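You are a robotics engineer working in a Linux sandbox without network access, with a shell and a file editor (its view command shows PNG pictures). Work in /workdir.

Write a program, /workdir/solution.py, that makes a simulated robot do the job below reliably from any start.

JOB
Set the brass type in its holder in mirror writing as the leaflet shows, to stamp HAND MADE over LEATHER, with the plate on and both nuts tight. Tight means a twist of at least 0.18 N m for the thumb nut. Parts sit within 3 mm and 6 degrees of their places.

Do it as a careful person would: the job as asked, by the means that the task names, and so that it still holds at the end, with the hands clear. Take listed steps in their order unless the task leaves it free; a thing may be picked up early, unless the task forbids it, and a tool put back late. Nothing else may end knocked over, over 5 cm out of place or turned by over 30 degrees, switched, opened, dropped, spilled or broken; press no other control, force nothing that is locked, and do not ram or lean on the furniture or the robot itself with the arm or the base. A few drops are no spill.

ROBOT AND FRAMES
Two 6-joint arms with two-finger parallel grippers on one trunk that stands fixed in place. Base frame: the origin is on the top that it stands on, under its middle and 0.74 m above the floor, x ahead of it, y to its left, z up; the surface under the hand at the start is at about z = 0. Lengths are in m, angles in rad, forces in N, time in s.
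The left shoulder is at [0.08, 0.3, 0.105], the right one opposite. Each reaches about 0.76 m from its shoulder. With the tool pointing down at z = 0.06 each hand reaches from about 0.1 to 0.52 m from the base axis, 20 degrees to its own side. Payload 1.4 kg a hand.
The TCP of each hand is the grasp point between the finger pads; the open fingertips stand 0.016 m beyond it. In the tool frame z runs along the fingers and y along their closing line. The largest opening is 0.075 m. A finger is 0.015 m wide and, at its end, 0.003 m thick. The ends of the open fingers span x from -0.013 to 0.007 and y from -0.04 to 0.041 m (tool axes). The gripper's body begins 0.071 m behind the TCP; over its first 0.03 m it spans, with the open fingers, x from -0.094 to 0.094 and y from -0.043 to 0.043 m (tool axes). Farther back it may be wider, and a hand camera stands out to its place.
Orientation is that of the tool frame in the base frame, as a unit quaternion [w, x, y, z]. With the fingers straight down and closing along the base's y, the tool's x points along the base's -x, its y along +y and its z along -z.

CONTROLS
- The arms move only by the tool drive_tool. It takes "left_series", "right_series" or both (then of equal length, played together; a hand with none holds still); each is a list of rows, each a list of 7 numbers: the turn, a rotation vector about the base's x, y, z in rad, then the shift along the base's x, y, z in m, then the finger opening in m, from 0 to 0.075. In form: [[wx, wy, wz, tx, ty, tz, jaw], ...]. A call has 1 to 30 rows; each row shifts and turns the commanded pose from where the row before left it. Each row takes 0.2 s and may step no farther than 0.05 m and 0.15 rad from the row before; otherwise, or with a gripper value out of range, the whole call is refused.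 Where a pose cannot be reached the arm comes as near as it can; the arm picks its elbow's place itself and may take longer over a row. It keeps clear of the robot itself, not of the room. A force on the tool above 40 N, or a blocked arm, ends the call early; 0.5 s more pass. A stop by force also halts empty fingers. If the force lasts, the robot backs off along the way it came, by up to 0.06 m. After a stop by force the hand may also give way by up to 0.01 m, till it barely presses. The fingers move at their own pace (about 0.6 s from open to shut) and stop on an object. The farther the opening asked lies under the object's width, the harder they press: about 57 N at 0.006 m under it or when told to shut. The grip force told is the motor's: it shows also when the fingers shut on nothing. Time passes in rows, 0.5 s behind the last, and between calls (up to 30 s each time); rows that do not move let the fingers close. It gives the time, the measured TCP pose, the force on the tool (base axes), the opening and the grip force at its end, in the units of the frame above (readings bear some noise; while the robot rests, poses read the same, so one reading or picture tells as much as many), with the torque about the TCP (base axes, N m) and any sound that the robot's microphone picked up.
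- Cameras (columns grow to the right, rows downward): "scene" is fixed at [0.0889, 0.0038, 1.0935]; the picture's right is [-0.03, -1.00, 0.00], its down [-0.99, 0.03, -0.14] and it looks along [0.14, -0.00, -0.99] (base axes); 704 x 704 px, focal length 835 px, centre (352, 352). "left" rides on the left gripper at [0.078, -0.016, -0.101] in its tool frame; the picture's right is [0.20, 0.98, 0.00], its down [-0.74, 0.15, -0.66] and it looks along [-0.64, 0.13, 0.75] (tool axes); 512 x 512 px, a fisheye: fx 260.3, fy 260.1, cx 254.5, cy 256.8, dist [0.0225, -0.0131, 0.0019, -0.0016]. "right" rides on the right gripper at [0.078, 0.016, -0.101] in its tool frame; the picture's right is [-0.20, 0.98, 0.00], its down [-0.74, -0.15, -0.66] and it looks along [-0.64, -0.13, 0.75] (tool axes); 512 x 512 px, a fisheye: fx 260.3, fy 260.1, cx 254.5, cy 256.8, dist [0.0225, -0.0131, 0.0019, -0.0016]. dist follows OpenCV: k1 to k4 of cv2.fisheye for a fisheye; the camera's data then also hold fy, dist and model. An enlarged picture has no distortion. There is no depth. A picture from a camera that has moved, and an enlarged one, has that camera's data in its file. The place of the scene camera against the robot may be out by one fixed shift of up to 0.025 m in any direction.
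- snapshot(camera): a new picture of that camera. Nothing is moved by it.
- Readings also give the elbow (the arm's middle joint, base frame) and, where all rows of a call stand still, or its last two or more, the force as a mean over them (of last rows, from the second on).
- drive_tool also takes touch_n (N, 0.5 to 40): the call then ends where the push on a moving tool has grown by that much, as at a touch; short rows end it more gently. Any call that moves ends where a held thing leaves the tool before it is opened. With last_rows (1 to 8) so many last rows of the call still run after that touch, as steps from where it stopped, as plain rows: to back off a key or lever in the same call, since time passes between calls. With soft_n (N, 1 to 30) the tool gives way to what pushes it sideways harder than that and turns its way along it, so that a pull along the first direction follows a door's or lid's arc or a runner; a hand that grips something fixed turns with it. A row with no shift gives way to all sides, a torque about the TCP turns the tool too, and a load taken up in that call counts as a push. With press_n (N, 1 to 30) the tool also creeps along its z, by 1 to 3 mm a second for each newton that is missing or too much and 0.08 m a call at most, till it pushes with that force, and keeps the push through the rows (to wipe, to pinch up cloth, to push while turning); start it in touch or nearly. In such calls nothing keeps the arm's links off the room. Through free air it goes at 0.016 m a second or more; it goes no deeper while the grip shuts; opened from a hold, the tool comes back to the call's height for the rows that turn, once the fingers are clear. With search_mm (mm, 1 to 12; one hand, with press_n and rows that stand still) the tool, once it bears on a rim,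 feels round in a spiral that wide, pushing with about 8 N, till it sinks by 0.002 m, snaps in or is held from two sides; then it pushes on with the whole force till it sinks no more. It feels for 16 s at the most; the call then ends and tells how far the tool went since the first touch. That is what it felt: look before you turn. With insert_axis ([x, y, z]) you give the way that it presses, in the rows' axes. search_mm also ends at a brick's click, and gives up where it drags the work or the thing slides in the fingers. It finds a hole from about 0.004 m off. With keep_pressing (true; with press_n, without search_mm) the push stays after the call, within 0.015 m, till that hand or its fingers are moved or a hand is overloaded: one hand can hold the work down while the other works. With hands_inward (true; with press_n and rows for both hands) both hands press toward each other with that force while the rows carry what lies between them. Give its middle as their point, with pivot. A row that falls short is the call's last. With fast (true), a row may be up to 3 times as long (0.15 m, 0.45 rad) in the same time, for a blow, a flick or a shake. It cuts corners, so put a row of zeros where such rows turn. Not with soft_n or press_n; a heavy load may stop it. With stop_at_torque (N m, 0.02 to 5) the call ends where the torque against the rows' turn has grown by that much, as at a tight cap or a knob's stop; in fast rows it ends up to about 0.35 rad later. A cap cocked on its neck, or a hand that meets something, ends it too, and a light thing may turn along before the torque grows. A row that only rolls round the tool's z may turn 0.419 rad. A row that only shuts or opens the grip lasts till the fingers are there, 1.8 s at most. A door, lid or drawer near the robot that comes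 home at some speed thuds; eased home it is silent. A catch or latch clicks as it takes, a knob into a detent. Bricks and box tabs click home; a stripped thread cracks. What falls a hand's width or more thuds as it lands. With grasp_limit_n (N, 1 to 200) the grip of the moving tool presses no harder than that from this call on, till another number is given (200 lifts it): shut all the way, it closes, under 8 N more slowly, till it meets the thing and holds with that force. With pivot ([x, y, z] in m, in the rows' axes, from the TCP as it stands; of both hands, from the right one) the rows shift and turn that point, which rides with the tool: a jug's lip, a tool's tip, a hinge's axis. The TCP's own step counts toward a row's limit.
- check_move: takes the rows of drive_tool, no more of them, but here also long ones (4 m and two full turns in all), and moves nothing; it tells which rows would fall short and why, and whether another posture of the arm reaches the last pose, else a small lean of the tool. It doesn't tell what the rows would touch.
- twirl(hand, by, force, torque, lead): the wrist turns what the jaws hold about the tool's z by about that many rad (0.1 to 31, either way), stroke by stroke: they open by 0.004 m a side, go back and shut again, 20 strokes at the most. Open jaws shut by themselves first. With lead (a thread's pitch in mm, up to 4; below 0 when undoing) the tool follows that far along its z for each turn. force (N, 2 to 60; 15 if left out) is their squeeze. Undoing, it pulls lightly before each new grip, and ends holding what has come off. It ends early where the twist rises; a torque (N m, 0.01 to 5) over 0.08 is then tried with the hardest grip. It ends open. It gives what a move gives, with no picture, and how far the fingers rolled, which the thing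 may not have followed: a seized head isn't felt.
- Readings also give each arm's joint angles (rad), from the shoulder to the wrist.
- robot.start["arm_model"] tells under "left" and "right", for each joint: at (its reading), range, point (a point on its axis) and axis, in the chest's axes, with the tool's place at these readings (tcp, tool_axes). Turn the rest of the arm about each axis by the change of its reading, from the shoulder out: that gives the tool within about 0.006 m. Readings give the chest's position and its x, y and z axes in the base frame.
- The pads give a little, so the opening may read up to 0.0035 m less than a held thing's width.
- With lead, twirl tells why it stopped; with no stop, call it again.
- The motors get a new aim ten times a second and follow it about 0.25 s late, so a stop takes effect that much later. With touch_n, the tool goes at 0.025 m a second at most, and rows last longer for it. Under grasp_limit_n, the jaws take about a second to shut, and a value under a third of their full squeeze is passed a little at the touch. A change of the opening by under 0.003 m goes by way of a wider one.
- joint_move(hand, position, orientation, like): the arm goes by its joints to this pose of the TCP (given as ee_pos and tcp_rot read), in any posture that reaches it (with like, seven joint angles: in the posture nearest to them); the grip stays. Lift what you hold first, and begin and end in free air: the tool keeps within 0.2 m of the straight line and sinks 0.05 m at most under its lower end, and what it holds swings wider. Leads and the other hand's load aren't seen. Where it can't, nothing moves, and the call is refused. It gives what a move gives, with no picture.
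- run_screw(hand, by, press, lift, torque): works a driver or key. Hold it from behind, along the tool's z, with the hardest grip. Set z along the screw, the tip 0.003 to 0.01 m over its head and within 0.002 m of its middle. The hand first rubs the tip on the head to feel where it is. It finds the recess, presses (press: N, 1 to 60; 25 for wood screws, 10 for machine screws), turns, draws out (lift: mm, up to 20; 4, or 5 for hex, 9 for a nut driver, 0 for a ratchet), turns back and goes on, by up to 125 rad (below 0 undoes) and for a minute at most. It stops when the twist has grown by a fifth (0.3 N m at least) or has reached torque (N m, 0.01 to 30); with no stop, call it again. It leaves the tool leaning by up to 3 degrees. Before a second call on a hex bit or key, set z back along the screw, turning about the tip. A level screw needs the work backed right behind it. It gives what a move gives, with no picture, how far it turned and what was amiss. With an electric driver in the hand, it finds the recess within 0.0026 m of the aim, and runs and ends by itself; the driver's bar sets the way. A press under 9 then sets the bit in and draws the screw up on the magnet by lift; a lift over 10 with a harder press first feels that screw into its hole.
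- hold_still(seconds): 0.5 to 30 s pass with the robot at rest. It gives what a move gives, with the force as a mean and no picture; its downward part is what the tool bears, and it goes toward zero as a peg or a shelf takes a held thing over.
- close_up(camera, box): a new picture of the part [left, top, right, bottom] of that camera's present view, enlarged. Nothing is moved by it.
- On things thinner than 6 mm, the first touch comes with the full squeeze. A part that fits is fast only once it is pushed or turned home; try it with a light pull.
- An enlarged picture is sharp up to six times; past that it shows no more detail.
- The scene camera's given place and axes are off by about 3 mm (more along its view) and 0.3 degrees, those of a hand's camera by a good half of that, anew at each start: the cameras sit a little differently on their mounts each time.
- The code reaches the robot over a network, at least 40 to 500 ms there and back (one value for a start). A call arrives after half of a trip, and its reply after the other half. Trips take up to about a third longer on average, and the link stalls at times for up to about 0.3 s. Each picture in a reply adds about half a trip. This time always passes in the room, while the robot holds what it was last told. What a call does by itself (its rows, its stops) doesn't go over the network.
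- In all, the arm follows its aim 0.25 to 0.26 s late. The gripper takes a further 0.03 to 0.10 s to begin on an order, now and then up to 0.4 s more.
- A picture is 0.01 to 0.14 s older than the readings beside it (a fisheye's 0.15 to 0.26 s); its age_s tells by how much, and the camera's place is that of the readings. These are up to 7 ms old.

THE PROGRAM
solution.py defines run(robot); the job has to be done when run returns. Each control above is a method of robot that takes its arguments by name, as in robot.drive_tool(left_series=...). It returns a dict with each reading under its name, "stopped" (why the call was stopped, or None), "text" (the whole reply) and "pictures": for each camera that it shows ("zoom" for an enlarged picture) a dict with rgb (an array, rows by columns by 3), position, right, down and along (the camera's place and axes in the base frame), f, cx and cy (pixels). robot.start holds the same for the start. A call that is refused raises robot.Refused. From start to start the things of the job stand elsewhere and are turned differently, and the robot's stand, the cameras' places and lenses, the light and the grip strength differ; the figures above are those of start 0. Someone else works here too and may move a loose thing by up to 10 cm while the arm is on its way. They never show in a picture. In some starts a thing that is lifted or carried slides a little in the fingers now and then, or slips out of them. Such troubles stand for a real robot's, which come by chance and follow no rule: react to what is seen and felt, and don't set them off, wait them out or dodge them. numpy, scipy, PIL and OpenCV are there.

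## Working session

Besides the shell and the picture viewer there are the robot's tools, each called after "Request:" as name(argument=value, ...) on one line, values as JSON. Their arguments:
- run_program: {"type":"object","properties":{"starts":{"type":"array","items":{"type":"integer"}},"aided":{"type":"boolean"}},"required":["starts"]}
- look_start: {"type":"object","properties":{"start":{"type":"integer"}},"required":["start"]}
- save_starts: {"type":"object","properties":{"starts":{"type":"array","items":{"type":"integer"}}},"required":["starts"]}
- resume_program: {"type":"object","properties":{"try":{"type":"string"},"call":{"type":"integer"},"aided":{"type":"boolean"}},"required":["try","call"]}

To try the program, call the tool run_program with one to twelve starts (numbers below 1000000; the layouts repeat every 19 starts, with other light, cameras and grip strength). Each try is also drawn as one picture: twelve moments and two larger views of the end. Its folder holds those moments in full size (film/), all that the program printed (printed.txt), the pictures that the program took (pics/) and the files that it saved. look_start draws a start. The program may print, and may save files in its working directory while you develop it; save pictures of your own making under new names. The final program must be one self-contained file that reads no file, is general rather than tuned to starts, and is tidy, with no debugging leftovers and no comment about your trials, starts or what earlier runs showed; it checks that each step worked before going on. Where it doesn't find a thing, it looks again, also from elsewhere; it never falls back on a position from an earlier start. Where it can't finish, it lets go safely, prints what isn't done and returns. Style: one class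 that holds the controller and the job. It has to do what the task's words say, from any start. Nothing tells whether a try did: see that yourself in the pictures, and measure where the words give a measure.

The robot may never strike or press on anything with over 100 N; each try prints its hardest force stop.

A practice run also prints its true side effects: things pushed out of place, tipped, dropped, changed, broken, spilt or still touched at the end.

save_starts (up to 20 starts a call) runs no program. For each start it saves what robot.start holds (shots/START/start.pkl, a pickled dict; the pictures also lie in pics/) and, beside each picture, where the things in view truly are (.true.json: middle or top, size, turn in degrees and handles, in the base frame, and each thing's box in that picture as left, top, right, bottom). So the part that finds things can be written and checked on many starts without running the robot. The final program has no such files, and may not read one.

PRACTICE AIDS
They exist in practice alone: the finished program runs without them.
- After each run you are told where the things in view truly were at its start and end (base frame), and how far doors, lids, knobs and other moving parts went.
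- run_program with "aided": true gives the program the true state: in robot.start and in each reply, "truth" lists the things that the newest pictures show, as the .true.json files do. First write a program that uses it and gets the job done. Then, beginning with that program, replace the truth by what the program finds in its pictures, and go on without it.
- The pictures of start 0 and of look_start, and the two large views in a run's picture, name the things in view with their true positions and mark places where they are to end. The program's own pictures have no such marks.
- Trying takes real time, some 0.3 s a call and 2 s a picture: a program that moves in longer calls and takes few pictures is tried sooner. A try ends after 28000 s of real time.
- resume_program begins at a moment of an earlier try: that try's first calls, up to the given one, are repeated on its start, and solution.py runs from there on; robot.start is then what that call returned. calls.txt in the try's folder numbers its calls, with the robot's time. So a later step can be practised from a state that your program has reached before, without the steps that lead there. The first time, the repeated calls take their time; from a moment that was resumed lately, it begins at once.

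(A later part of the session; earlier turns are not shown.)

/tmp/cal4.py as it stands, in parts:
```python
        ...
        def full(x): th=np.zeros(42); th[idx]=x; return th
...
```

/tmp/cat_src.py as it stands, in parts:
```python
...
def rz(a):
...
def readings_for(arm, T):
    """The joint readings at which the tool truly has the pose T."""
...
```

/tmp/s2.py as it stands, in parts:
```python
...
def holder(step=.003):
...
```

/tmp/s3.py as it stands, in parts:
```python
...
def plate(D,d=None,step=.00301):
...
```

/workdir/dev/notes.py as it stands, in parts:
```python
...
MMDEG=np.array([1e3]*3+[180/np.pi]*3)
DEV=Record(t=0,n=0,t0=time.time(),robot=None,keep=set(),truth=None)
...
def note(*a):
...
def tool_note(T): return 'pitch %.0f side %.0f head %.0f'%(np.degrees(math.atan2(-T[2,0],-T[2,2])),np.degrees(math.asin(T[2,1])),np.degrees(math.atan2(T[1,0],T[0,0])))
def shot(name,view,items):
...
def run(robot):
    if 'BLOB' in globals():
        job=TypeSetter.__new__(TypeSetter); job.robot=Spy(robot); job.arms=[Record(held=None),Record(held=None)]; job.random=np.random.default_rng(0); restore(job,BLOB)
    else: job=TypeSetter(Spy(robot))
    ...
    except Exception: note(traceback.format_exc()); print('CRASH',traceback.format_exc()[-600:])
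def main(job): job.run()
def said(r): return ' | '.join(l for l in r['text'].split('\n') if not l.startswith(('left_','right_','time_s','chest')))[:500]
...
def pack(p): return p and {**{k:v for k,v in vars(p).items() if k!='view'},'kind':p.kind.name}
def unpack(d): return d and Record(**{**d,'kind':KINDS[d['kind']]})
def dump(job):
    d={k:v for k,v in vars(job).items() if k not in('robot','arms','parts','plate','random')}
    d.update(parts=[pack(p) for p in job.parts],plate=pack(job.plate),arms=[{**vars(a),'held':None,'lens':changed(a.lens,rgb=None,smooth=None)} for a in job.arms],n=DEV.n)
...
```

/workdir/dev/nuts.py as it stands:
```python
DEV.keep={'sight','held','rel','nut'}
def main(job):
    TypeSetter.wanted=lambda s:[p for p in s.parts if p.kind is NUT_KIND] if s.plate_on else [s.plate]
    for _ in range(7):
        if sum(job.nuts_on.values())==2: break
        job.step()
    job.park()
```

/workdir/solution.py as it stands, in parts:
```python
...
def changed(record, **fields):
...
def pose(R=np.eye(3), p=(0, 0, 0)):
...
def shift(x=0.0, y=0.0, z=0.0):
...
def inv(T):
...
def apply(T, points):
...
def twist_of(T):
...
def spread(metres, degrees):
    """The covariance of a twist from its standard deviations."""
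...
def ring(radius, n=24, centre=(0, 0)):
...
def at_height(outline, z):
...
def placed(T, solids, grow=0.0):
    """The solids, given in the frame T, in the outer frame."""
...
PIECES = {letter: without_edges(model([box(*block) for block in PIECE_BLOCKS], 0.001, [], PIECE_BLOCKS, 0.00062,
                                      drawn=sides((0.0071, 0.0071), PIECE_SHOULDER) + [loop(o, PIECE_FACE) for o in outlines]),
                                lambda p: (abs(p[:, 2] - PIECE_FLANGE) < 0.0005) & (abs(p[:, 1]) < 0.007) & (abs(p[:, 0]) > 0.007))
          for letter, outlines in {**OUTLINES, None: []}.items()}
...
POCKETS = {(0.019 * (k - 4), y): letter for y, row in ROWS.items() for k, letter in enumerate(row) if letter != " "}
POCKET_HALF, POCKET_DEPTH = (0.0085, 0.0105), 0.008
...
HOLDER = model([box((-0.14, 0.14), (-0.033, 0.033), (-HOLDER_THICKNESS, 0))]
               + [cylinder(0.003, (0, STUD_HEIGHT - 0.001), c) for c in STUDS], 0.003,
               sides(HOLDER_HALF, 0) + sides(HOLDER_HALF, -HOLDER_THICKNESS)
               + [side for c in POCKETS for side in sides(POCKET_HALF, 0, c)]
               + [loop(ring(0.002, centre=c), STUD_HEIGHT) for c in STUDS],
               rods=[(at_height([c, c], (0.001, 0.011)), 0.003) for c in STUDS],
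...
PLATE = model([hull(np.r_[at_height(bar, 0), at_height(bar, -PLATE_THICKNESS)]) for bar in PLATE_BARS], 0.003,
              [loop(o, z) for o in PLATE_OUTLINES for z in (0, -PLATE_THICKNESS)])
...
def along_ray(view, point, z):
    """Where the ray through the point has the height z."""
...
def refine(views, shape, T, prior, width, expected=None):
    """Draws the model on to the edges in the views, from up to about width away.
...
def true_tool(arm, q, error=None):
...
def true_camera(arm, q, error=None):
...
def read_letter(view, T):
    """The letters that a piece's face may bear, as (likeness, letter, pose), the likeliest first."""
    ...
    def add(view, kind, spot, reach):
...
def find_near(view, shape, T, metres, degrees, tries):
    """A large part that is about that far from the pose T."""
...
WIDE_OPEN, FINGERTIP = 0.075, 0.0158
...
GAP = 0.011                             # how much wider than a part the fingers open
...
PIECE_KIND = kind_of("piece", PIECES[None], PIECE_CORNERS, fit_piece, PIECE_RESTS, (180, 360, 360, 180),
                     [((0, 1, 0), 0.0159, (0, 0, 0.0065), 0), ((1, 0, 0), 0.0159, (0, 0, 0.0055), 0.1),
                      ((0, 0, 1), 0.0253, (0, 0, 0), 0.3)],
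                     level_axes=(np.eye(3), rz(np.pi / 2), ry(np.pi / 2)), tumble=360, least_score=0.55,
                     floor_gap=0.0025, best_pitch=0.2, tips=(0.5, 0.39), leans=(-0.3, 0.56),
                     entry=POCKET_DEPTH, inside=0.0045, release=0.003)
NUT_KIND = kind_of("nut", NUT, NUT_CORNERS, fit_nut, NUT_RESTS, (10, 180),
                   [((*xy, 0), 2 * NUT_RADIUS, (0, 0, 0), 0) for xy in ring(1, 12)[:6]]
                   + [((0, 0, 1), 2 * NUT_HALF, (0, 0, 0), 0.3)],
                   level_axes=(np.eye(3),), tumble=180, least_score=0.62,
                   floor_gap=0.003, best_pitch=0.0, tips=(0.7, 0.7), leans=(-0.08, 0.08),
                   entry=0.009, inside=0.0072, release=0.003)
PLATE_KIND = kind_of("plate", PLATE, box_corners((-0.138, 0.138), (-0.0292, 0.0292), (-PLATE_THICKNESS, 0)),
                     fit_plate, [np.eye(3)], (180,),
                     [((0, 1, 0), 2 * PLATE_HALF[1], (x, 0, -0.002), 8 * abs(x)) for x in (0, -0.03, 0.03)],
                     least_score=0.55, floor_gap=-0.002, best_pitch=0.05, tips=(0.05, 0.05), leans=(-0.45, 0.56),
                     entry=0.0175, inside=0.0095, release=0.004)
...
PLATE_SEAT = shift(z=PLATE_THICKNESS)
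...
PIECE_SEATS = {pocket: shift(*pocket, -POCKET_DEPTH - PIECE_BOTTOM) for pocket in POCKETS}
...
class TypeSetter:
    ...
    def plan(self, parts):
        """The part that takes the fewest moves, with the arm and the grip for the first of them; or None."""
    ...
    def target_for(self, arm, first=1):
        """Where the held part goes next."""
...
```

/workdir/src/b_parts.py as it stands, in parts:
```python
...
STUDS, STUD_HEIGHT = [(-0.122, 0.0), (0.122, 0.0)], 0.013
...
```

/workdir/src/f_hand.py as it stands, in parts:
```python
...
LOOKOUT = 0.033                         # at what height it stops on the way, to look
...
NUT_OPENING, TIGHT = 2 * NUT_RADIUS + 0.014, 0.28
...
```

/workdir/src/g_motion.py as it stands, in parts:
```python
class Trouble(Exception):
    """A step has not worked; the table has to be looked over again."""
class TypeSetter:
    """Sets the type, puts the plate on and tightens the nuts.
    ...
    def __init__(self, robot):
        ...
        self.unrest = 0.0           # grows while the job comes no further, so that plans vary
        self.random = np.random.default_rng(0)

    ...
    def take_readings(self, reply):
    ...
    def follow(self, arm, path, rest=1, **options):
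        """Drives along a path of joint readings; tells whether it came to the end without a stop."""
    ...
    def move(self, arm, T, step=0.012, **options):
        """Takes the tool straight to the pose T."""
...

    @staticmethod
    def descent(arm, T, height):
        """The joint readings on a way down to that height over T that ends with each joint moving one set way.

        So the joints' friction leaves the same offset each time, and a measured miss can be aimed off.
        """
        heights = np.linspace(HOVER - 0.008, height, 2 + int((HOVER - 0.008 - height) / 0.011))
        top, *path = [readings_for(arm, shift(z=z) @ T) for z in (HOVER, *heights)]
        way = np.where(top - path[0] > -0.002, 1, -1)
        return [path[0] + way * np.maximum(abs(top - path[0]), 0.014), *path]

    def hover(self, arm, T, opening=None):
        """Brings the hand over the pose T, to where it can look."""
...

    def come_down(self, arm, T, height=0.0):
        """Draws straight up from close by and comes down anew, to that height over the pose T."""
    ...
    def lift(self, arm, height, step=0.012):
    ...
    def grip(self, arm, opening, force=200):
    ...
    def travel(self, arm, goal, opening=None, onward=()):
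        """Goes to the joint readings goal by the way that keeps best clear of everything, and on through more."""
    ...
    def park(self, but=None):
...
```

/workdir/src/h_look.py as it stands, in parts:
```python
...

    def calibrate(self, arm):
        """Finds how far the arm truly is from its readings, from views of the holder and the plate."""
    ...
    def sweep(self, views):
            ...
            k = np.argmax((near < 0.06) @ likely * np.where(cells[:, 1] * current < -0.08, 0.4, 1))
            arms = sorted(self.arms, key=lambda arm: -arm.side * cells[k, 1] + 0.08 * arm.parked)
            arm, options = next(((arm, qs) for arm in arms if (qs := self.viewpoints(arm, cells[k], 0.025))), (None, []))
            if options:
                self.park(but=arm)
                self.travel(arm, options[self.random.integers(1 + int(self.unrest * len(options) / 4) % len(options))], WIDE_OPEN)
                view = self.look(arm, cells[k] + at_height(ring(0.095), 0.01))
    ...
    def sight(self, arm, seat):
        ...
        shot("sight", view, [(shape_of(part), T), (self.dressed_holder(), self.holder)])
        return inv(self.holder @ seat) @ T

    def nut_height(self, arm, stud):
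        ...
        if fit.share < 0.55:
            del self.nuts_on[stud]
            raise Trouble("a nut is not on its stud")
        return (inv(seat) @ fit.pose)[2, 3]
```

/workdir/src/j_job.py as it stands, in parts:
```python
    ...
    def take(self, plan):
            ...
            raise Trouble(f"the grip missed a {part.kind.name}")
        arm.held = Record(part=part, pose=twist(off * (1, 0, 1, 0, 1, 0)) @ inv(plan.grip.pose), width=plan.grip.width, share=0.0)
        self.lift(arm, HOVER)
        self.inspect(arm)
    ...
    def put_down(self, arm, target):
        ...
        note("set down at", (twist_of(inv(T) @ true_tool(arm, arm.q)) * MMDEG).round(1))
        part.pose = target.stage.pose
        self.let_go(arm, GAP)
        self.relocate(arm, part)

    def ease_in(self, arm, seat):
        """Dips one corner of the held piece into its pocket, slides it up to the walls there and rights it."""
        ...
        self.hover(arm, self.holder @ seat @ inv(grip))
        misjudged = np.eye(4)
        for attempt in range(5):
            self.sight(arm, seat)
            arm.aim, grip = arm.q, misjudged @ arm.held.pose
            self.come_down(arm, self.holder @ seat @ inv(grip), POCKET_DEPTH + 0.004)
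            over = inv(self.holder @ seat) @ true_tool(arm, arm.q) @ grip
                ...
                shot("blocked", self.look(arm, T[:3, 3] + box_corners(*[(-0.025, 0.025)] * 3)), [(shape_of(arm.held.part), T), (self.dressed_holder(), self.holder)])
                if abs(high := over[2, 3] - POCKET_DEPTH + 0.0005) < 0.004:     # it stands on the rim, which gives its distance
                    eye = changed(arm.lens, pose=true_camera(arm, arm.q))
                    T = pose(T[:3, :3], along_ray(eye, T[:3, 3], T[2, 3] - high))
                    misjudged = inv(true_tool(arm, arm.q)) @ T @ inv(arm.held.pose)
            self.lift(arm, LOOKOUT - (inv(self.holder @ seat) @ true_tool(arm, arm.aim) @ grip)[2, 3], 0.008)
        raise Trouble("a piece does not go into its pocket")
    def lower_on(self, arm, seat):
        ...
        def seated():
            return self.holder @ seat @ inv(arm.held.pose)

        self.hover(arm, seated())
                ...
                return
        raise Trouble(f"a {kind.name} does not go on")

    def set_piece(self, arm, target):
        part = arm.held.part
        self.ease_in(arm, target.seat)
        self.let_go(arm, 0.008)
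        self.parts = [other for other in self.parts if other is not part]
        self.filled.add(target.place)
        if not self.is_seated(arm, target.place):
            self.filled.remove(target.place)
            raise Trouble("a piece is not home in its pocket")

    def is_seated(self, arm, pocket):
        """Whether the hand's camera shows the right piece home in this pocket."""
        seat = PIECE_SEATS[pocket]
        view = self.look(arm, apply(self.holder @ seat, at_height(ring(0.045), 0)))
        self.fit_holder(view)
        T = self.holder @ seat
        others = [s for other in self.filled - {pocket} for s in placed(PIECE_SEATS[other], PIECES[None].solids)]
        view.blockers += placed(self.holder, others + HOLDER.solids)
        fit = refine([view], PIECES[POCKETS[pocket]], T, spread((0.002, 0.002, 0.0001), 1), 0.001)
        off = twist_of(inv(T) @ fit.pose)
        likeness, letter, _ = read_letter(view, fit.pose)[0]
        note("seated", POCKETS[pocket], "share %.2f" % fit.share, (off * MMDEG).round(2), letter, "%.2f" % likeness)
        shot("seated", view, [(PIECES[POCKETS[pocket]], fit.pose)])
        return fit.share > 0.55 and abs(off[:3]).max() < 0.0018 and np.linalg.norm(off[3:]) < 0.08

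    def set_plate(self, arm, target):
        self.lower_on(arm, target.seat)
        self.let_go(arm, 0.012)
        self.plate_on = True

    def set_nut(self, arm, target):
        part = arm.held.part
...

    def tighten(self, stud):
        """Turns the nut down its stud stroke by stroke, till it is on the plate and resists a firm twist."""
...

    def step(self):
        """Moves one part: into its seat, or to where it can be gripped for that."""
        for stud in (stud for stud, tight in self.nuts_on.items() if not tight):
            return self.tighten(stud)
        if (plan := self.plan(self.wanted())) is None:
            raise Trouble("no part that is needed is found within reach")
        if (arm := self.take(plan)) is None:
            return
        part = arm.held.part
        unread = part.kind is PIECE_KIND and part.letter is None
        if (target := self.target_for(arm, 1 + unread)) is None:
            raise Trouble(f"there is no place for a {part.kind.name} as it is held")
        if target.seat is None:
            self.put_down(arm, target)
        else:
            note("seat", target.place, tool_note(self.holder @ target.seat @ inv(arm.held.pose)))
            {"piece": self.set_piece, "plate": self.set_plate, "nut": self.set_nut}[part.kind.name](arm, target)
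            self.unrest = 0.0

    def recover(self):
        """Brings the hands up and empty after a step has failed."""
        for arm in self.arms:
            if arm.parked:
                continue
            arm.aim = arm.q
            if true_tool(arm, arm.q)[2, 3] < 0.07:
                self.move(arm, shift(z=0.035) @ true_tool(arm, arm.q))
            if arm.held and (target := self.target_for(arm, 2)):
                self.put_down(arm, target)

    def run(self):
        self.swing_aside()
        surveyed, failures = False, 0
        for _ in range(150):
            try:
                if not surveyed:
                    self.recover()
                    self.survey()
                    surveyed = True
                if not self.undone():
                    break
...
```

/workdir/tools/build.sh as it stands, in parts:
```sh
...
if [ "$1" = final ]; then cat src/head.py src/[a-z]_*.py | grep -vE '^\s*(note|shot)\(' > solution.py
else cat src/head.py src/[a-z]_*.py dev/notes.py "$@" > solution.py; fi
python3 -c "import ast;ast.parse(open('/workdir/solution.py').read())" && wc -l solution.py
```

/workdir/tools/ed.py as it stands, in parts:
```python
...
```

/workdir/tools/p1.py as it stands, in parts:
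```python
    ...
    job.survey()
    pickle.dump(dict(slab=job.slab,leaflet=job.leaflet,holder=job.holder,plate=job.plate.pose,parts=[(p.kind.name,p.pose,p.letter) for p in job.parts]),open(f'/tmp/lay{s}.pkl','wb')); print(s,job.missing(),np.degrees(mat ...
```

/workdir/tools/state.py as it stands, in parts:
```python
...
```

```bash
cd /workdir; cat > /tmp/e.py <<'E'
exec(open('/workdir/tools/ed.py').read())
sub('src/j_job.py','''width=plan.grip.width, share=0.0)''','''width=plan.grip.width,
                          share=0.0, fix=np.eye(4), taken_at=T)''',
'''        part.pose = target.stage.pose
''','''        part.pose, part.askew = target.stage.pose, False
''',
'''        misjudged = np.eye(4)
        for attempt in range(5):
            self.sight(arm, seat)
            arm.aim, grip = arm.q, misjudged @ arm.held.pose
''','''        for attempt in range(5):
            self.sight(arm, seat)
            arm.aim, grip = arm.q, arm.held.fix @ arm.held.pose
''',
'''                if abs(high := over[2, 3] - POCKET_DEPTH + 0.0005) < 0.004:     # it stands on the rim, which gives its distance
                    eye = changed(arm.lens, pose=true_camera(arm, arm.q))
                    T = pose(T[:3, :3], along_ray(eye, T[:3, 3], T[2, 3] - high))
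                    misjudged = inv(true_tool(arm, arm.q)) @ T @ inv(arm.held.pose)
''','''                self.fix_distance(arm, over[2, 3] - POCKET_DEPTH + 0.0005)
''',
'''    def ease_in(''','''    @staticmethod
    def fix_distance(arm, high):
        """Corrects the held part's distance from the camera, as it seems that much higher than what it stands on."""
        if abs(high) < 0.004:
            tool, eye = true_tool(arm, arm.q), changed(arm.lens, pose=true_camera(arm, arm.q))
            T = tool @ arm.held.fix @ arm.held.pose
            arm.held.fix = inv(tool) @ pose(T[:3, :3], along_ray(eye, T[:3, 3], T[2, 3] - high)) @ inv(arm.held.pose)

    def ease_in(''',
'''            return self.holder @ seat @ inv(arm.held.pose)
''','''            return self.holder @ seat @ inv(arm.held.fix @ arm.held.pose)
''',
'''                return
        raise Trouble(f"a {kind.name} does not go on")''','''                return
            if kind is NUT_KIND:
                self.fix_distance(arm, over[2, 3] - kind.entry)
        raise Trouble(f"a {kind.name} does not go on")''')
between('src/j_job.py','    def set_piece','    def tighten','''    def set_piece(self, arm, target):
        part = arm.held.part
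        self.ease_in(arm, target.seat)
        self.forget(part)
        self.filled.add(target.place)
        self.let_go(arm, 0.008)
        self.check_pockets(arm, [target.place])

    def proofread(self):
        """Looks over all the type in the holder, a third at a time."""
        for x in (-0.057, 0, 0.057):
            middle = apply(self.holder, (x, 0, 0.01))
            arm, options = self.nearest_viewpoints(middle)
            self.park(but=arm)
            self.travel(arm, options[len(options) // 3], WIDE_OPEN)
            self.check_pockets(arm, [pocket for pocket in POCKETS if abs(pocket[0] - x) < 0.02])

    def set_plate(self, arm, target):
        self.lower_on(arm, target.seat)
        self.plate.pose, self.plate.on_bars = self.holder @ target.seat, False
        self.let_go(arm, 0.012)
        self.check_plate(arm)

    def set_nut(self, arm, target):
        part = arm.held.part
        self.lower_on(arm, target.seat)
        self.forget(part)
        self.nuts_on[target.place] = False
        self.let_go(arm, GAP)

''')
sub('src/h_look.py','''        return inv(self.holder @ seat) @ T
''','''        return inv(self.holder @ seat) @ view.tool @ held.fix @ held.pose

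    def check_pockets(self, arm, pockets):
        """Makes sure with the hand's camera that each of these pockets has the right piece home in it."""
        view = self.look(arm, apply(self.holder, at_height(ring(0.05, centre=np.mean(pockets, axis=0)), 0.005)))
        self.fit_holder(view)
        for pocket in pockets:
            T, letter = self.holder @ PIECE_SEATS[pocket], POCKETS[pocket]
            others = [s for other in self.filled - {pocket} for s in placed(PIECE_SEATS[other], PIECES[None].solids)]
            among = changed(view, blockers=view.blockers + placed(self.holder, others + HOLDER.solids))
            fit = refine([among], PIECES[letter], T, spread((0.002, 0.002, 0.0001), 1), 0.001)
            off, guesses = twist_of(inv(T) @ fit.pose), read_letter(view, fit.pose)
            likeness = max(value for value, same, B in guesses if same == letter and B[:3, 0] @ T[:3, 0] > 0.9)
            note("seated", letter, "share %.2f" % fit.share, (off * MMDEG).round(2), "%.2f" % likeness, guesses[0][1], "%.2f" % guesses[0][0])
            if fit.share < 0.55 or abs(off[:3]).max() > 0.0018 or np.linalg.norm(off[3:]) > 0.08 \\
                    or guesses[0][0] > max(0.75, likeness + 0.1):
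                shot("seatedbad", view, [(PIECES[letter], fit.pose)])
                self.filled.remove(pocket)
                self.doubted.append(T[:3, 3])
        shot("seated", view, [(self.dressed_holder(), self.holder)])
        if not self.filled >= set(pockets):
            raise Trouble("a piece is not home in its pocket")

    def check_plate(self, arm):
        """Makes sure with the hand's camera that the plate lies flat on the holder."""
        view = self.look(arm)
        self.fit_holder(changed(view, blockers=view.blockers + placed(self.holder @ PLATE_SEAT, PLATE.solids, 0.001)))
        view.blockers += placed(self.holder, self.mounted() + HOLDER.solids)
        fit = find_near(view, PLATE, self.holder @ PLATE_SEAT, 0.002, 0.7, 10)
        corners = apply(inv(self.holder @ PLATE_SEAT) @ fit.pose, PLATE_KIND.corners) if fit.share > 0.5 else np.inf
        note("plate share %.2f" % fit.share, fit.share and (twist_of(inv(self.holder @ PLATE_SEAT) @ fit.pose) * MMDEG).round(2))
        shot("plate", view, [(PLATE, fit.pose)] if fit.share else [])
        if abs(corners - PLATE_KIND.corners).max() > 0.003:
            raise Trouble("the plate is not flat on the holder")
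        self.plate_on = True
''','''    def calibrate(self, arm):''','''    def nearest_viewpoints(self, point):
        """The arm that is best placed to look at the point, and its viewpoints."""
        for arm in sorted(self.arms, key=lambda arm: 0.12 * arm.parked - arm.side * point[1]):
            if options := self.viewpoints(arm, point, 0.025):
                return arm, options
        return None, []

    def calibrate(self, arm):''',
'''            arms = sorted(self.arms, key=lambda arm: -arm.side * cells[k, 1] + 0.08 * arm.parked)
            arm, options = next(((arm, qs) for arm in arms if (qs := self.viewpoints(arm, cells[k], 0.025))), (None, []))
''','''            arm, options = self.nearest_viewpoints(cells[k])
''',
'''options[self.random.integers(1 + int(self.unrest * len(options) / 4) % len(options))]''','''options[int(min(self.unrest, 0.6) * self.random.random() * len(options))]''',
'''            del self.nuts_on[stud]
''','''            del self.nuts_on[stud]
            self.doubted.append(seat[:3, 3])
''')
between('src/j_job.py','    def step(self)',None,'''    def step(self):
        """Tightens a nut, or moves one part: into its seat, or to where it can be gripped for that."""
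        if loose := [stud for stud, tight in self.nuts_on.items() if not tight]:
            return self.tighten(loose[0])
        parts = self.wanted()
        if any(part.kind is PLATE_KIND and part.on_bars for part in parts):
            self.proofread()
        if (plan := self.plan([part for part in parts if part.askew]) or self.plan(parts)) is None:
            raise Trouble("no part that is needed is found within reach")
        if (arm := self.take(plan)) is None:
            return
        part = arm.held.part
        unread = part.kind is PIECE_KIND and part.letter is None
        if (target := self.target_for(arm, 1 + unread)) is None:
            raise Trouble(f"there is no place for a {part.kind.name} as it is held")
        if target.seat is None:
            self.put_down(arm, target)
        else:
            note("seat", target.place, tool_note(self.holder @ target.seat @ inv(arm.held.pose)))
            {"piece": self.set_piece, "plate": self.set_plate, "nut": self.set_nut}[part.kind.name](arm, target)

    def recover(self):
        """Brings the hands up after a step has failed, and puts what they hold back where it was taken."""
        for arm in self.arms:
            arm.aim = arm.q
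            if not arm.parked and true_tool(arm, arm.q)[2, 3] < 0.085:
                if not arm.held and arm.jaw == 0 and arm.width > 0.004:
                    self.grip(arm, arm.width + GAP)
                self.move(arm, shift(z=0.035) @ true_tool(arm, arm.q))
            if arm.held:
                self.hover(arm, arm.held.taken_at)
                self.come_down(arm, arm.held.taken_at, 0.002)
                self.let_go(arm, GAP)

    def attempt(self, *actions):
        """Does the actions in turn; tells whether all have worked."""
        try:
            for action in actions:
                action()
        except (Trouble, self.robot.Refused) as trouble:
            note("TROUBLE", trouble)
            self.last_trouble = str(trouble)
            return False
        return True

    def run(self):
        self.attempt(self.swing_aside)
        in_order, furthest, idle = False, 0, 0
        while self.undone() and idle < PATIENCE:
            in_order = self.attempt(self.step) if in_order else self.attempt(self.recover, self.survey)
            progress = len(self.filled) + self.plate_on + sum(1 + tight for tight in self.nuts_on.values())
            furthest, idle = max(furthest, progress), 0 if progress > furthest else idle + 1
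            self.unrest = 0.08 * max(0, idle - 2)
        if not self.attempt(self.recover, self.park):
            self.attempt(self.recover, self.park)
        print(f"Not done: {'; '.join(self.undone())} ({self.last_trouble})." if self.undone()
              else "The type is set, the plate is on and both nuts are tight.")


def run(robot):
    TypeSetter(robot).run()
''')
sub('src/g_motion.py','''        self.random = np''','''        self.last_trouble = None
        self.random = np''')
sub('src/j_job.py','''            arm, options = self.nearest_viewpoints(middle)
            self.park(but=arm)
''','''            arm, options = self.nearest_viewpoints(middle)
            if not options:
                continue
            self.park(but=arm)
''')
sub('dev/notes.py',"job.random=np.random.default_rng(0); restore","job.random=np.random.default_rng(0); job.doubted=[]; job.last_trouble=None; restore",
"def unpack(d): return d and Record(**{**d,","def unpack(d): return d and Record(**{'askew':False,'seen_close':False,**d,",
"def main(job): job.run()","""def main(job):
    if 'BLOB' in globals(): job.swing_aside=lambda:None; job.survey=lambda:job.__dict__.pop('survey')
    job.run()""")
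open('dev/nuts.py','w').write('''DEV.keep={'sight','held','rel','nut','plate','sweep'}
TypeSetter.wanted=lambda s:[p for p in s.parts if p.kind is NUT_KIND] if s.plate_on else [s.plate]
TypeSetter.undone=lambda s:['nuts']*(sum(s.nuts_on.values())<2)
TypeSetter.proofread=lambda s:None
PATIENCE=8
''')
open('dev/full.py','w').write('''DEV.keep={'sight','held','rel','nut','plate','sweep','blocked'}
PATIENCE=12
''')
E
python3 /tmp/e.py; sh tools/build.sh dev/state.py dev/nuts.py; python3 -m pyflakes solution.py 2>&1 | head; (time python3 tools/p1.py 0 2 3 7 12 13 15 18) 2>&1 | tail -14
```

```text
2093 solution.py
python3.13: No module named pyflakes
       [-0.6947,  0.    , -0.7193,  0.0083],
       [ 0.    , -1.    ,  0.    ,  0.    ],
       [ 0.    ,  0.    ,  0.    ,  1.    ]]), width=0.0102, opening=0.0212, cost=np.float64(0.5948696623535339), plain=namespace(...)), namespace(pose=array([[-0.6293,  0.    ,  0.7771, -0.0089],
       [-0.7771,  0.    , -0.6293,  0.0072],
       [ 0.    , -1.    ,  0.    ,  0.    ],
       [ 0.    ,  0.    ,  0.    ,  1.    ]]), approach=array([[-0.6293,  0.    ,  0.7771, -0.0089],
       [-0.7771,  0.    , -0.6293,  0.0072],
       [ 0.    , -1.    ,  0.    ,  0.    ],
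       [ 0.    ,  0.    ,  0.    ,  1.    ]]), width=0.0102, opening=0.0212, cost=np.float64(0.6961549544326145), plain=namespace(...))]])] 91.0
18 [] -90.0

real	2m54.108s
user	2m52.650s
sys	0m1.184s
```

```bash
cd /workdir; sed -i 's/print(s,job.missing(),/print(s,job.lacking(PIECE_KIND),job.lacking(NUT_KIND),"".join(sorted(p.letter or "?" for p in job.parts if p.kind is PIECE_KIND)),job.plate.on_bars,/' tools/p1.py; (python3 tools/p1.py 0 1 2 3 4 5 6 7 8 9 10 12 13 15 16 18 > /tmp/p1.out 2>&1 &) ; python3 tools/state.py runs/017_start0/state0058.pkl; sh tools/build.sh dev/state.py dev/nuts.py
```

```text
2093 solution.py
```

Request:
resume_program(try="017_start0", call=58)

```text
start 0: the program ran to its end; ended at 161 s after 0 calls; force stops 0; side effects: none; picture: runs/019_start0/film.png
truly, at the start (base frame, m): type holder middle [0.305, -0.095, 0.027], turned -90.0 degrees; letter h type middle [0.206, -0.302, 0.009], turned -84.0 degrees; letter a type middle [0.423, -0.41, 0.025], turned 125.0 degrees; letter n type middle [0.219, -0.185, 0.013], turned -98.0 degrees; letter d type middle [0.189, 0.197, 0.013], turned 55.0 degrees; letter m type middle [0.208, -0.219, 0.013], turned -113.0 degrees; letter a type middle [0.375, 0.244, 0.025], turned 95.0 degrees; letter d type middle [0.293, 0.236, 0.025], turned 101.0 degrees; letter e type middle [0.372, 0.019, 0.025], turned -70.0 degrees; diamond type middle [0.502, 0.209, 0.013], turned 98.0 degrees; letter l type middle [0.518, -0.022, 0.008], turned -137.0 degrees; letter e type middle [0.2, -0.34, 0.013], turned -3.0 degrees; letter a type middle [0.183, 0.001, 0.013], turned -1.0 degrees; letter t type middle [0.369, -0.03, 0.025], turned -155.0 degrees; letter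 e type middle [0.373, -0.071, 0.025], turned -125.0 degrees; letter r type middle [0.498, 0.142, 0.013], turned -67.0 degrees
truly, at the end (base frame, m): type holder middle [0.305, -0.095, 0.027], turned -90.0 degrees; letter a type middle [0.423, -0.41, 0.025], turned 125.0 degrees; letter n type middle [0.219, -0.185, 0.013], turned -98.0 degrees; letter d type middle [0.189, 0.197, 0.013], turned 55.0 degrees; letter m type middle [0.208, -0.219, 0.013], turned -113.0 degrees; letter a type middle [0.375, 0.244, 0.025], turned 95.0 degrees; letter d type middle [0.293, 0.236, 0.025], turned 102.0 degrees; letter e type middle [0.372, 0.019, 0.025], turned -70.0 degrees; diamond type middle [0.502, 0.209, 0.013], turned 98.0 degrees; letter l type middle [0.518, -0.022, 0.008], turned -137.0 degrees; letter a type middle [0.183, 0.001, 0.013], turned -1.0 degrees; letter t type middle [0.369, -0.03, 0.025], turned -155.0 degrees; letter h type middle [0.513, -0.407, 0.008], turned -61.0 degrees; letter e type middle [0.373, -0.071, 0.025], turned -125.0 degrees; letter r type middle [0.498, 0.142, 0.013], turned -67.0 degrees; diamond type middle [0.498, 0.02, 0.013], turned 162.0 degrees
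CRASH n
    job.run()
    ~~~~~~~^^
  File "solution.py", line 2026, in run
    in_order = self.attempt(self.step) if in_order else self.attempt(self.recover, self.survey)
               ~~~~~~~~~~~~^^^^^^^^^^^
  File "solution.py", line 2015, in attempt
    action()
    ~~~~~~^^
  File "solution.py", line 2086, in step
    def step(self): dump(self); _step(self)
                    ~~~~^^^^^^
  File "solution.py", line 2079, in dump
    pickle.dump(d,open('state%04d.pkl'%DEV.n,'wb'))
    ~~~~~~~~~~~^^^^^^^^^^^^^^^^^^^^^^^^^^^^^^^^^^^^
AttributeError: Can't get local object 'main.<locals>.<lambda>'
```

```bash
cd /workdir; python3 - <<'E'
exec(open('/workdir/tools/ed.py').read())
sub('dev/notes.py',"'plate','random')","'plate','random','swing_aside','survey')")
E
sh tools/build.sh dev/state.py dev/nuts.py
```

```text
2093 solution.py
```

Request:
resume_program(try="017_start0", call=58)

```text
start 0: the program ran to its end; ended at 681 s after 175 calls; force stops 0; side effects: none; picture: runs/020_start0/film.png
truly, at the start (base frame, m): type holder middle [0.305, -0.095, 0.027], turned -90.0 degrees; letter h type middle [0.206, -0.302, 0.009], turned -84.0 degrees; letter a type middle [0.423, -0.41, 0.025], turned 125.0 degrees; letter n type middle [0.219, -0.185, 0.013], turned -98.0 degrees; letter d type middle [0.189, 0.197, 0.013], turned 55.0 degrees; letter m type middle [0.208, -0.219, 0.013], turned -113.0 degrees; letter a type middle [0.375, 0.244, 0.025], turned 95.0 degrees; letter d type middle [0.293, 0.236, 0.025], turned 101.0 degrees; letter e type middle [0.372, 0.019, 0.025], turned -70.0 degrees; diamond type middle [0.502, 0.209, 0.013], turned 98.0 degrees; letter l type middle [0.518, -0.022, 0.008], turned -137.0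 degrees; letter e type middle [0.2, -0.34, 0.013], turned -3.0 degrees; letter a type middle [0.183, 0.001, 0.013], turned -1.0 degrees; letter t type middle [0.369, -0.03, 0.025], turned -155.0 degrees; letter e type middle [0.373, -0.071, 0.025], turned -125.0 degrees; letter r type middle [0.498, 0.142, 0.013], turned -67.0 degrees
truly, at the end (base frame, m): type holder middle [0.306, -0.095, 0.027], turned -90.0 degrees; letter h type middle [0.206, -0.302, 0.009], turned -84.0 degrees; letter a type middle [0.423, -0.41, 0.025], turned 125.0 degrees; letter n type middle [0.219, -0.185, 0.013], turned -98.0 degrees; letter d type middle [0.189, 0.197, 0.013], turned 55.0 degrees; letter m type middle [0.208, -0.219, 0.013], turned -113.0 degrees; letter a type middle [0.375, 0.244, 0.025], turned 95.0 degrees; letter d type middle [0.293, 0.236, 0.025], turned 101.0 degrees; letter e type middle [0.372, 0.019, 0.025], turned -70.0 degrees; diamond type middle [0.502, 0.209, 0.013], turned 98.0 degrees; letter l type middle [0.518, -0.022, 0.008], turned -137.0 degrees; letter e type middle [0.2, -0.34, 0.013], turned -3.0 degrees; letter a type middle [0.183, 0.001, 0.013], turned -1.0 degrees; letter t type middle [0.369, -0.03, 0.025], turned -155.0 degrees; letter h type middle [0.513, -0.407, 0.008], turned -61.0 degrees; letter e type middle [0.373, -0.071, 0.025], turned -125.0 degrees
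The type is set, the plate is on and both nuts are tight.
```

```bash
cd /workdir; cat /tmp/p1.out; grep -vE " (same|travel|holder share|held near)" runs/020_start0/log.txt | sed 's/right joints allow a turn.*\] *|*//; s/left joints allow a turn.*\] *|*//' | cut -c1-230
```

```text
0 1 0 **???AAABDDEEEFKMRT True -90.0
1 1 1 **?????AAABDEFHKLRT True -90.0
2 0 0 **???AABDEEEFHHKLMRT True -90.0
3 1 0 **???AAABDDEFHHKMNT False -90.0
4 0 0 *???AABDEEEFHHKLMNRT True -90.0
5 0 0 **?AABDDEEEFHHKLMNRT True -90.0
6 0 0 **?AABDDEEEFHHKLMNRT True -90.0
7 0 0 **??AABDDEEFHHKLMNRT True 71.0
8 0 0 **????AAABDDEEEFHKNR True -90.0
9 0 0 **?AAABDDEEFHHKLMNRT True -90.0
10 0 0 *??AAABDDEEEFHHKLMNT True -90.0
12 1 0 *??AAABDDEEEFHKLMNR True 94.0
13 1 1 **??AABDDEEFHHKLNRT True -40.0
15 0 1 **?AAABDDEEFHHKLMNRT True 91.0
16 2 0 **??AAABDEEFKLMNRT True -90.0
18 0 0 **?AAABDDEEFHHKLMNRT True -90.0
58 0/2 take nut right moves 1 cost 0.66 [ 0.204 -0.401  0.005] tool pitch 0 side -0 head -180
60 165/9 relocate None None score 0.71 [-0.1 -0.1  1.9  0.1  0.9  0.2] 
60 165/9 above 1.8 moved [ 0.8 -0.3  0. ]
61 168/11 down off [ 0.1  0.3 -0.8  0.1  0.1 -0.1]
62 169/13 width 24.1 of 25.5
64 171/18 held share 0.74 n 207 [-1.59  0.49  3.09 -0.49  1.16 -0.01] y 0.49
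64 171/18 seat (0.122, 0.0) pitch 2 side 0 head -180
68 177/32 over [-0.2  -0.14 10.86  0.09  0.06  0.06] miss 0.22
70 180/39 pushed [ 0.46  0.01  3.86  0.2  -0.7  -0.18]
72 183/45 stroke right 30
74 189/52 nut share 0.83 [ 0.16 -1.09  6.81  1.5  -0.64  0.09]
76 194/59 nut grip 24.5 [ 0.9  1.6  1.9 -0.5 -0.  -0. ] 14.0
77 201/84 stroke True 29 30 [-2.3 -1.2  1.7 -0.3 -0.1 -0.4] [0.0, -0.04, 0.05] [1.3, -0.5, -0.7] 
81 214/98 nut grip 23.4 [ 0.5  1.7 -0.4 -0.5 -0.2 -0.3] 10.0
82 220/117 stroke True 29 30 [-1.3 -1.   0.6 -0.   0.1 -0.7] [0.0, -0.04, 0.0] [0.1, 0.0, 0.1] 
86 232/134 nut grip 23.4 [ 1.   1.6 -0.1 -0.5 -0.2 -0.5] 13.8
87 239/152 stroke True 29 30 [-0.9 -1.3  0.5  0.   0.4 -0.6] [0.01, -0.15, 0.04] [0.6, 0.0, 1.5] 
92 250/163 nut share 0.61 [-0.01 -0.64  5.06  0.02  0.22 -0.13]
94 255/168 nut grip 23.4 [-0.   1.2  0.6 -0.1  0.2  0.2] 11.7
95 262/185 stroke True 29 30 [-0.5 -1.1  0.4  0.6  0.2 -0.4] [0.03, -0.15, 0.04] [-0.7, -0.7, -0.6] 
99 273/196 nut grip 23.4 [-0.2  1.1 -1.5 -0.2 -0.1 -0.2] 13.6
100 280/213 stroke True 29 30 [-1.6 -0.8 -0.8  0.2  0.1 -0.3] [0.02, -0.04, 0.05] [0.6, 0.4, -0.2] 
104 292/223 nut grip 23.4 [ 0.5  1.5 -0.5 -0.2 -0.1 -0.2] 10.9
105 298/240 stroke True 29 30 [-1.1 -1.2 -0.8  0.6  0.3 -0.6] [0.03, -0.1, 0.03] [-0.2, 0.0, 0.4] 
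110 309/251 nut share 0.59 [-0.03 -0.63  3.18  0.08 -0.49 -0.06]
112 314/256 nut grip 23.8 [ 0.9  1.   1.3 -0.6  0.1  0.3] 10.6
113 323/283 stroke True 29 30 [-0.7 -0.4  1.2  0.1 -0.1 -0.4] [-0.04, -0.08, 0.01] [-0.4, -0.7, 0.1] 
117 335/314 nut grip 23.8 [ 0.9  0.9  1.3 -0.5 -0.2  0. ] 7.9
118 345/350 stroke True 29 30 [-1.  -0.   1.3 -0.1  0.  -0.3] [0.03, -0.08, 0.01] [0.4, 0.3, 0.2] 
122 357/388 nut grip 23.8 [ 1.   1.   1.2 -0.4  0.   0.2] 11.0
123 367/427 stroke True 29 30 [-0.7  0.1  1.1 -0.3 -0.   0. ] [0.02, -0.01, 0.04] [0.9, -0.1, 1.1] 
128 378/458 nut share 0.56 [ 0.34 -0.37  1.83 -0.09 -0.42 -0.08]
130 383/465 nut grip 23.4 [ 0.9  1.3  0.5 -0.2  0.1  0.2] 10.5
131 388/481 stopped stopped in row 21 (right hand): the torque grew by the amount asked; the commanded pose is now the measured one [-0.7, 0.3, 0.0]
131 388/481 stroke False 20 30 [-0.8 -1.9  0.3  0.6 -0.5 -0.6] [-0.02, 0.0, -0.05] [-0.7, 0.3, 0.0]  stopped in row 21 (right hand): the torque grew by the amount asked; the commanded pose is now the measured one
135 396/493 nut share 0.58 [ 0.35 -0.35  1.08  0.15 -0.11 -0.01]
138 403/503 stopped stopped in row 5 (right hand): the torque grew by the amount asked; the commanded pose is now the measured one [1.4, -0.2, 0.0]
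138 403/503 firm False 3 [0.1, -0.12, -0.04] [1.4, -0.2, 0.0]  stopped in row 5 (right hand): the torque grew by the amount asked; the commanded pose is now the measured one
141 406/508 nut share 0.77 [ 0.1  -0.77  0.17  0.96 -1.12  0.06]
144 412/516 stopped stopped in row 2 (right hand): the torque grew by the amount asked; the commanded pose is now the measured one [0.4, 0.9, -0.2]
144 412/516 firm False 0 [-0.23, 0.25, -0.12] [0.4, 0.9, -0.2]  stopped in row 2 (right hand): the torque grew by the amount asked; the commanded pose is now the measured one
147 415/521 nut share 0.62 [ 0.19 -0.1   0.64  0.23  0.27 -0.05]
149 424/531 take nut left moves 1 cost 1.16 [0.313 0.089 0.017] tool pitch -0 side -0 head 151
152 432/540 relocate None None score 0.78 [ 0.6  0.7 -0.  -0.1  0.6 -1.5] 
152 432/540 above -0.1 moved [0.5 0.7 0.1]
153 435/544 down off [ 1.3  0.1  0.5  0.   0.2 -0.1]
154 437/547 width 24.5 of 25.5
156 438/552 held share 0.79 n 216 [ 0.34 -0.35  0.26  0.05 -0.01 -0.01] y -0.13
156 438/552 seat (-0.122, 0.0) pitch -1 side 3 head -119
160 446/566 over [ 0.27  0.62 11.83  0.37  0.34  0.16] miss 0.69
162 448/572 pushed [ 0.72  0.32  5.18  0.32  0.7  -0.04]
164 452/577 stroke left 29
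166 454/581 nut share 0.78 [-0.59  0.14  4.36 -0.09 -1.02 -0.06]
168 459/586 nut grip 24.8 [ 0.8  0.4  2.3 -0.3 -0.   0.1] 14.3
169 466/602 stroke True 28 29 [ 0.6 -0.9  2.4 -0.1 -0.1 -0.3] [0.01, -0.03, 0.04] [-0.2, -0.2, 0.3] 
172 477/613 nut grip 24.5 [-0.   0.1  1.5 -0.4 -0.5 -0. ] 12.9
173 486/635 stroke True 28 29 [-1.3 -1.   2.2  0.1 -0.7 -0.2] [-0.02, -0.02, 0.03] [0.3, -0.9, 0.1] 
176 496/646 nut grip 24.1 [ 0.7  0.2  2.  -0.5 -0.4 -0.1] 14.3
177 503/662 stroke True 28 29 [ 0.5 -0.8  2.2  0.2 -0.5 -0.1] [-0.03, -0.05, 0.02] [0.5, -0.3, 1.0] 
181 512/675 nut share 0.83 [-0.56  0.55  2.64 -0.33 -1.62  0.04]
183 518/681 nut grip 24.5 [ 2.7  0.1 -0.7 -0.1  0.2 -0. ] 14.2
184 525/698 stroke True 28 29 [ 2.1 -0.3 -0.8  0.4  0.7 -0.5] [-0.07, -0.01, 0.07] [2.6, -0.6, -0.3] 
187 535/708 nut grip 24.5 [ 1.8 -0.1 -1.   0.1  0.  -0.1] 14.2
188 542/721 stroke True 28 29 [ 1.9 -0.5 -0.8  0.5  0.5 -0.6] [-0.03, -0.07, 0.05] [-0.1, -0.9, -1.1] 
191 553/731 nut grip 24.8 [ 0.9 -0.3 -2.   0.3  0.1 -0.2] 10.4
192 561/746 stroke True 28 29 [ 0.4  0.  -1.2  0.5  0.5 -0.4] [-0.06, -0.03, 0.02] [0.6, 0.6, 0.4] 
196 571/758 nut share 0.81 [-0.48  0.55  0.96 -0.46 -1.46  0.04]
198 576/762 nut grip 24.8 [ 1.5  0.1 -0.1  0.2  0.4  0.1] 14.7
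199 584/778 stroke True 28 29 [ 0.8 -0.2 -0.2  0.1  0.4 -0.3] [-0.04, -0.07, 0.02] [1.2, -0.8, -0.1] 
202 595/788 nut grip 24.5 [ 0.3  0.2 -1.4  0.1 -0.  -0.1] 14.5
203 603/805 stroke True 28 29 [ 0.4 -0.5 -1.1  0.2  0.2 -0.2] [0.0, 0.0, 0.01] [0.4, -1.0, 0.5] 
206 613/814 nut grip 24.1 [ 1.9 -0.1 -0.1  0.1  0.1 -0.1] 12.9
207 620/829 stroke True 28 29 [ 0.2 -0.5 -0.5  0.4  0.3 -0.4] [-0.07, -0.03, 0.03] [-0.3, -0.8, 0.5] 
211 630/842 nut share 0.79 [-0.4   0.58 -0.94 -0.75 -1.84  0.04]
213 635/847 nut grip 24.5 [ 2.   0.1  2.3 -0.   0.4  0. ] 14.8
214 642/867 stopped stopped in row 28 (left hand): the torque grew by the amount asked; the commanded pose is now the measured one [-0.3, 1.0, -0.3]
214 642/867 stroke False 27 29 [ 2.1 -1.1  2.1 -0.2  0.5  1.5] [0.02, 0.0, 0.0] [-0.3, 1.0, -0.3]  stopped in row 28 (left hand): the torque grew by the amount asked; the commanded pose is now the measured one
218 651/881 nut share 0.79 [-0.29  0.54 -1.34 -0.76 -1.98  0.09]
221 659/899 stopped stopped in row 6 (left hand): the torque grew by the amount asked; the commanded pose is now the measured one [-0.2, 0.2, -0.7]
221 659/899 firm False 4 [0.03, 0.04, 0.03] [-0.2, 0.2, -0.7]  stopped in row 6 (left hand): the torque grew by the amount asked; the commanded pose is now the measured one
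224 662/907 nut share 0.80 [-0.33  0.66 -0.36 -1.07 -1.37  0.09]
227 668/917 stopped stopped in row 2 (left hand): the torque grew by the amount asked; the commanded pose is now the measured one [1.6, -1.0, 0.9]
227 668/917 firm False 0 [0.13, 0.13, 0.0] [1.6, -1.0, 0.9]  stopped in row 2 (left hand): the torque grew by the amount asked; the commanded pose is now the measured one
230 671/924 nut share 0.84 [-0.21  0.61  0.26 -1.17 -1.21  0.03]
```

```bash
cd /workdir; cat > dev/x.py <<'E'
def main(job):
    job.take_readings(job.robot.start); arm=job.arms[1]; arm.jaw=NUT_OPENING; arm.parked=False
    stud=STUDS[1]
    _,stroke=job.stroke_round(stud)
    job.nut_height(arm,stud)
    for rep,top in enumerate((.45,.45,.9,2.0)):
        arm.aim=arm.q
        job.come_down(arm,job.holder@stroke[3])
        job.grip(arm,0.0)
        r=job.take_readings(job.robot.hold_still(seconds=.5))
        T0=true_tool(arm,arm.q); note('base',r['right_torque'],r['right_contact_force'],r['right_finger_force'])
        for k in range(1,60):
            job.follow(arm,[readings_for(arm,job.holder@stroke[3]@pose(rz(.015*k)))],rest=1)
            r=DEV.last; note('k',k,'cmd %.3f'%(.015*k),'meas %.3f'%twist_of(inv(T0)@true_tool(arm,arm.q))[5],r['right_torque'],r['right_contact_force'],said(r)[50:])
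            if abs(r['right_torque'][2])>top: break
        job.follow(arm,[arm.q])
        job.grip(arm,NUT_OPENING); job.lift(arm,LOOKOUT); job.nut_height(arm,stud)
E
python3 tools/state.py runs/020_start0/state0072.pkl; sh tools/build.sh dev/state.py dev/x.py; python3 tools/mont.py /tmp/m.png 3 520 runs/020_start0/s0074_nut.jpg runs/020_start0/s0128_nut.jpg runs/020_start0/s0147_nut.jpg runs/020_start0/s0166_nut.jpg runs/020_start0/s0218_nut.jpg runs/020_start0/s0230_nut.jpg
```

```text
2105 solution.py
```

View /tmp/m.png

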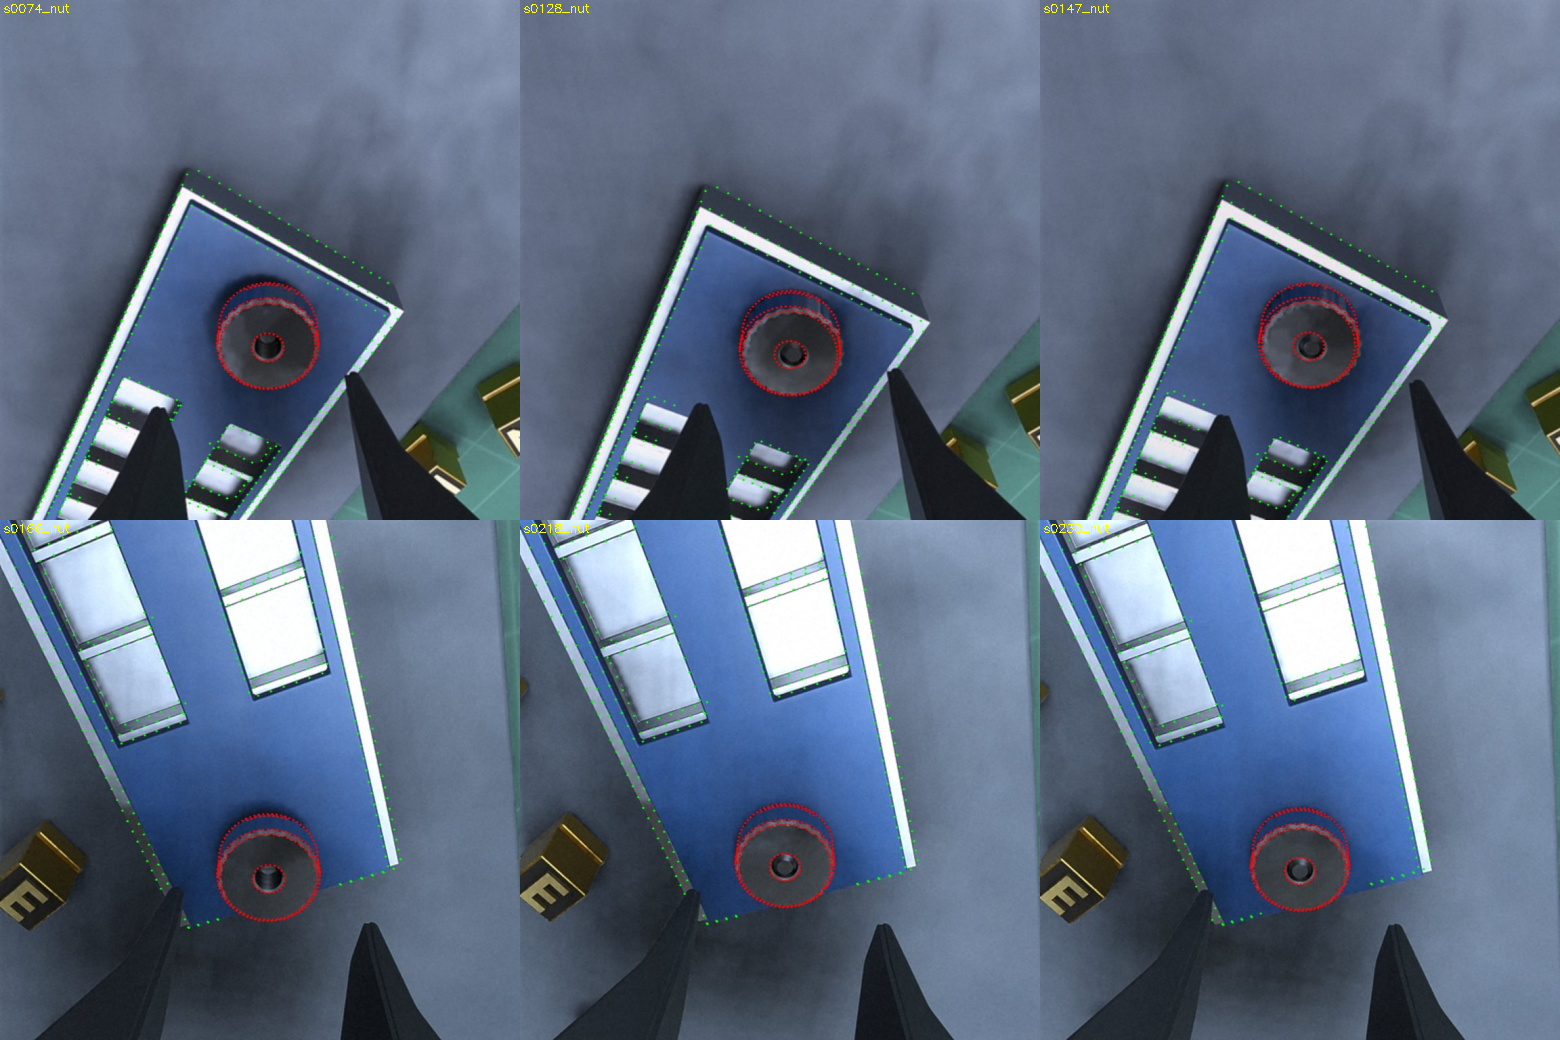

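Request:
resume_program(try="020_start0", call=141)

```text
start 0: the program ran to its end; ended at 641 s after 191 calls; force stops 0; side effects: none; picture: runs/021_start0/film.png
truly, at the start (base frame, m): type holder middle [0.305, -0.095, 0.027], turned -90.0 degrees; letter h type middle [0.206, -0.302, 0.009], turned -84.0 degrees; letter a type middle [0.423, -0.41, 0.025], turned 125.0 degrees; letter n type middle [0.219, -0.185, 0.013], turned -98.0 degrees; letter d type middle [0.189, 0.197, 0.013], turned 55.0 degrees; letter m type middle [0.208, -0.219, 0.013], turned -113.0 degrees; letter a type middle [0.375, 0.244, 0.025], turned 95.0 degrees; letter d type middle [0.293, 0.236, 0.025], turned 101.0 degrees; letter e type middle [0.372, 0.019, 0.025], turned -70.0 degrees; diamond type middle [0.502, 0.209, 0.013], turned 98.0 degrees; letter l type middle [0.518, -0.022, 0.008], turned -137.0 degrees; letter e type middle [0.2, -0.34, 0.013], turned -3.0 degrees; letter a type middle [0.183, 0.001, 0.013], turned -1.0 degrees; letter t type middle [0.369, -0.03, 0.025], turned -155.0 degrees; letter e type middle [0.373, -0.071, 0.025], turned -125.0 degrees; letter r type middle [0.498, 0.142, 0.013], turned -67.0 degrees
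truly, at the end (base frame, m): type holder middle [0.305, -0.097, 0.027], turned -91.0 degrees; letter h type middle [0.206, -0.302, 0.009], turned -84.0 degrees; letter a type middle [0.423, -0.41, 0.025], turned 125.0 degrees; letter n type middle [0.219, -0.185, 0.013], turned -98.0 degrees; letter d type middle [0.189, 0.197, 0.013], turned 55.0 degrees; letter m type middle [0.208, -0.219, 0.013], turned -113.0 degrees; letter a type middle [0.375, 0.244, 0.025], turned 95.0 degrees; letter d type middle [0.293, 0.236, 0.025], turned 101.0 degrees; letter e type middle [0.372, 0.019, 0.025], turned -70.0 degrees; diamond type middle [0.502, 0.209, 0.013], turned 98.0 degrees; letter l type middle [0.518, -0.022, 0.008], turned -137.0 degrees; letter e type middle [0.2, -0.34, 0.013], turned -3.0 degrees; letter a type middle [0.183, 0.001, 0.013], turned -1.0 degrees; letter t type middle [0.369, -0.03, 0.025], turned -155.0 degrees; letter h type middle [0.513, -0.407, 0.008], turned -61.0 degrees; letter e type middle [0.373, -0.071, 0.025], turned -125.0 degrees
```

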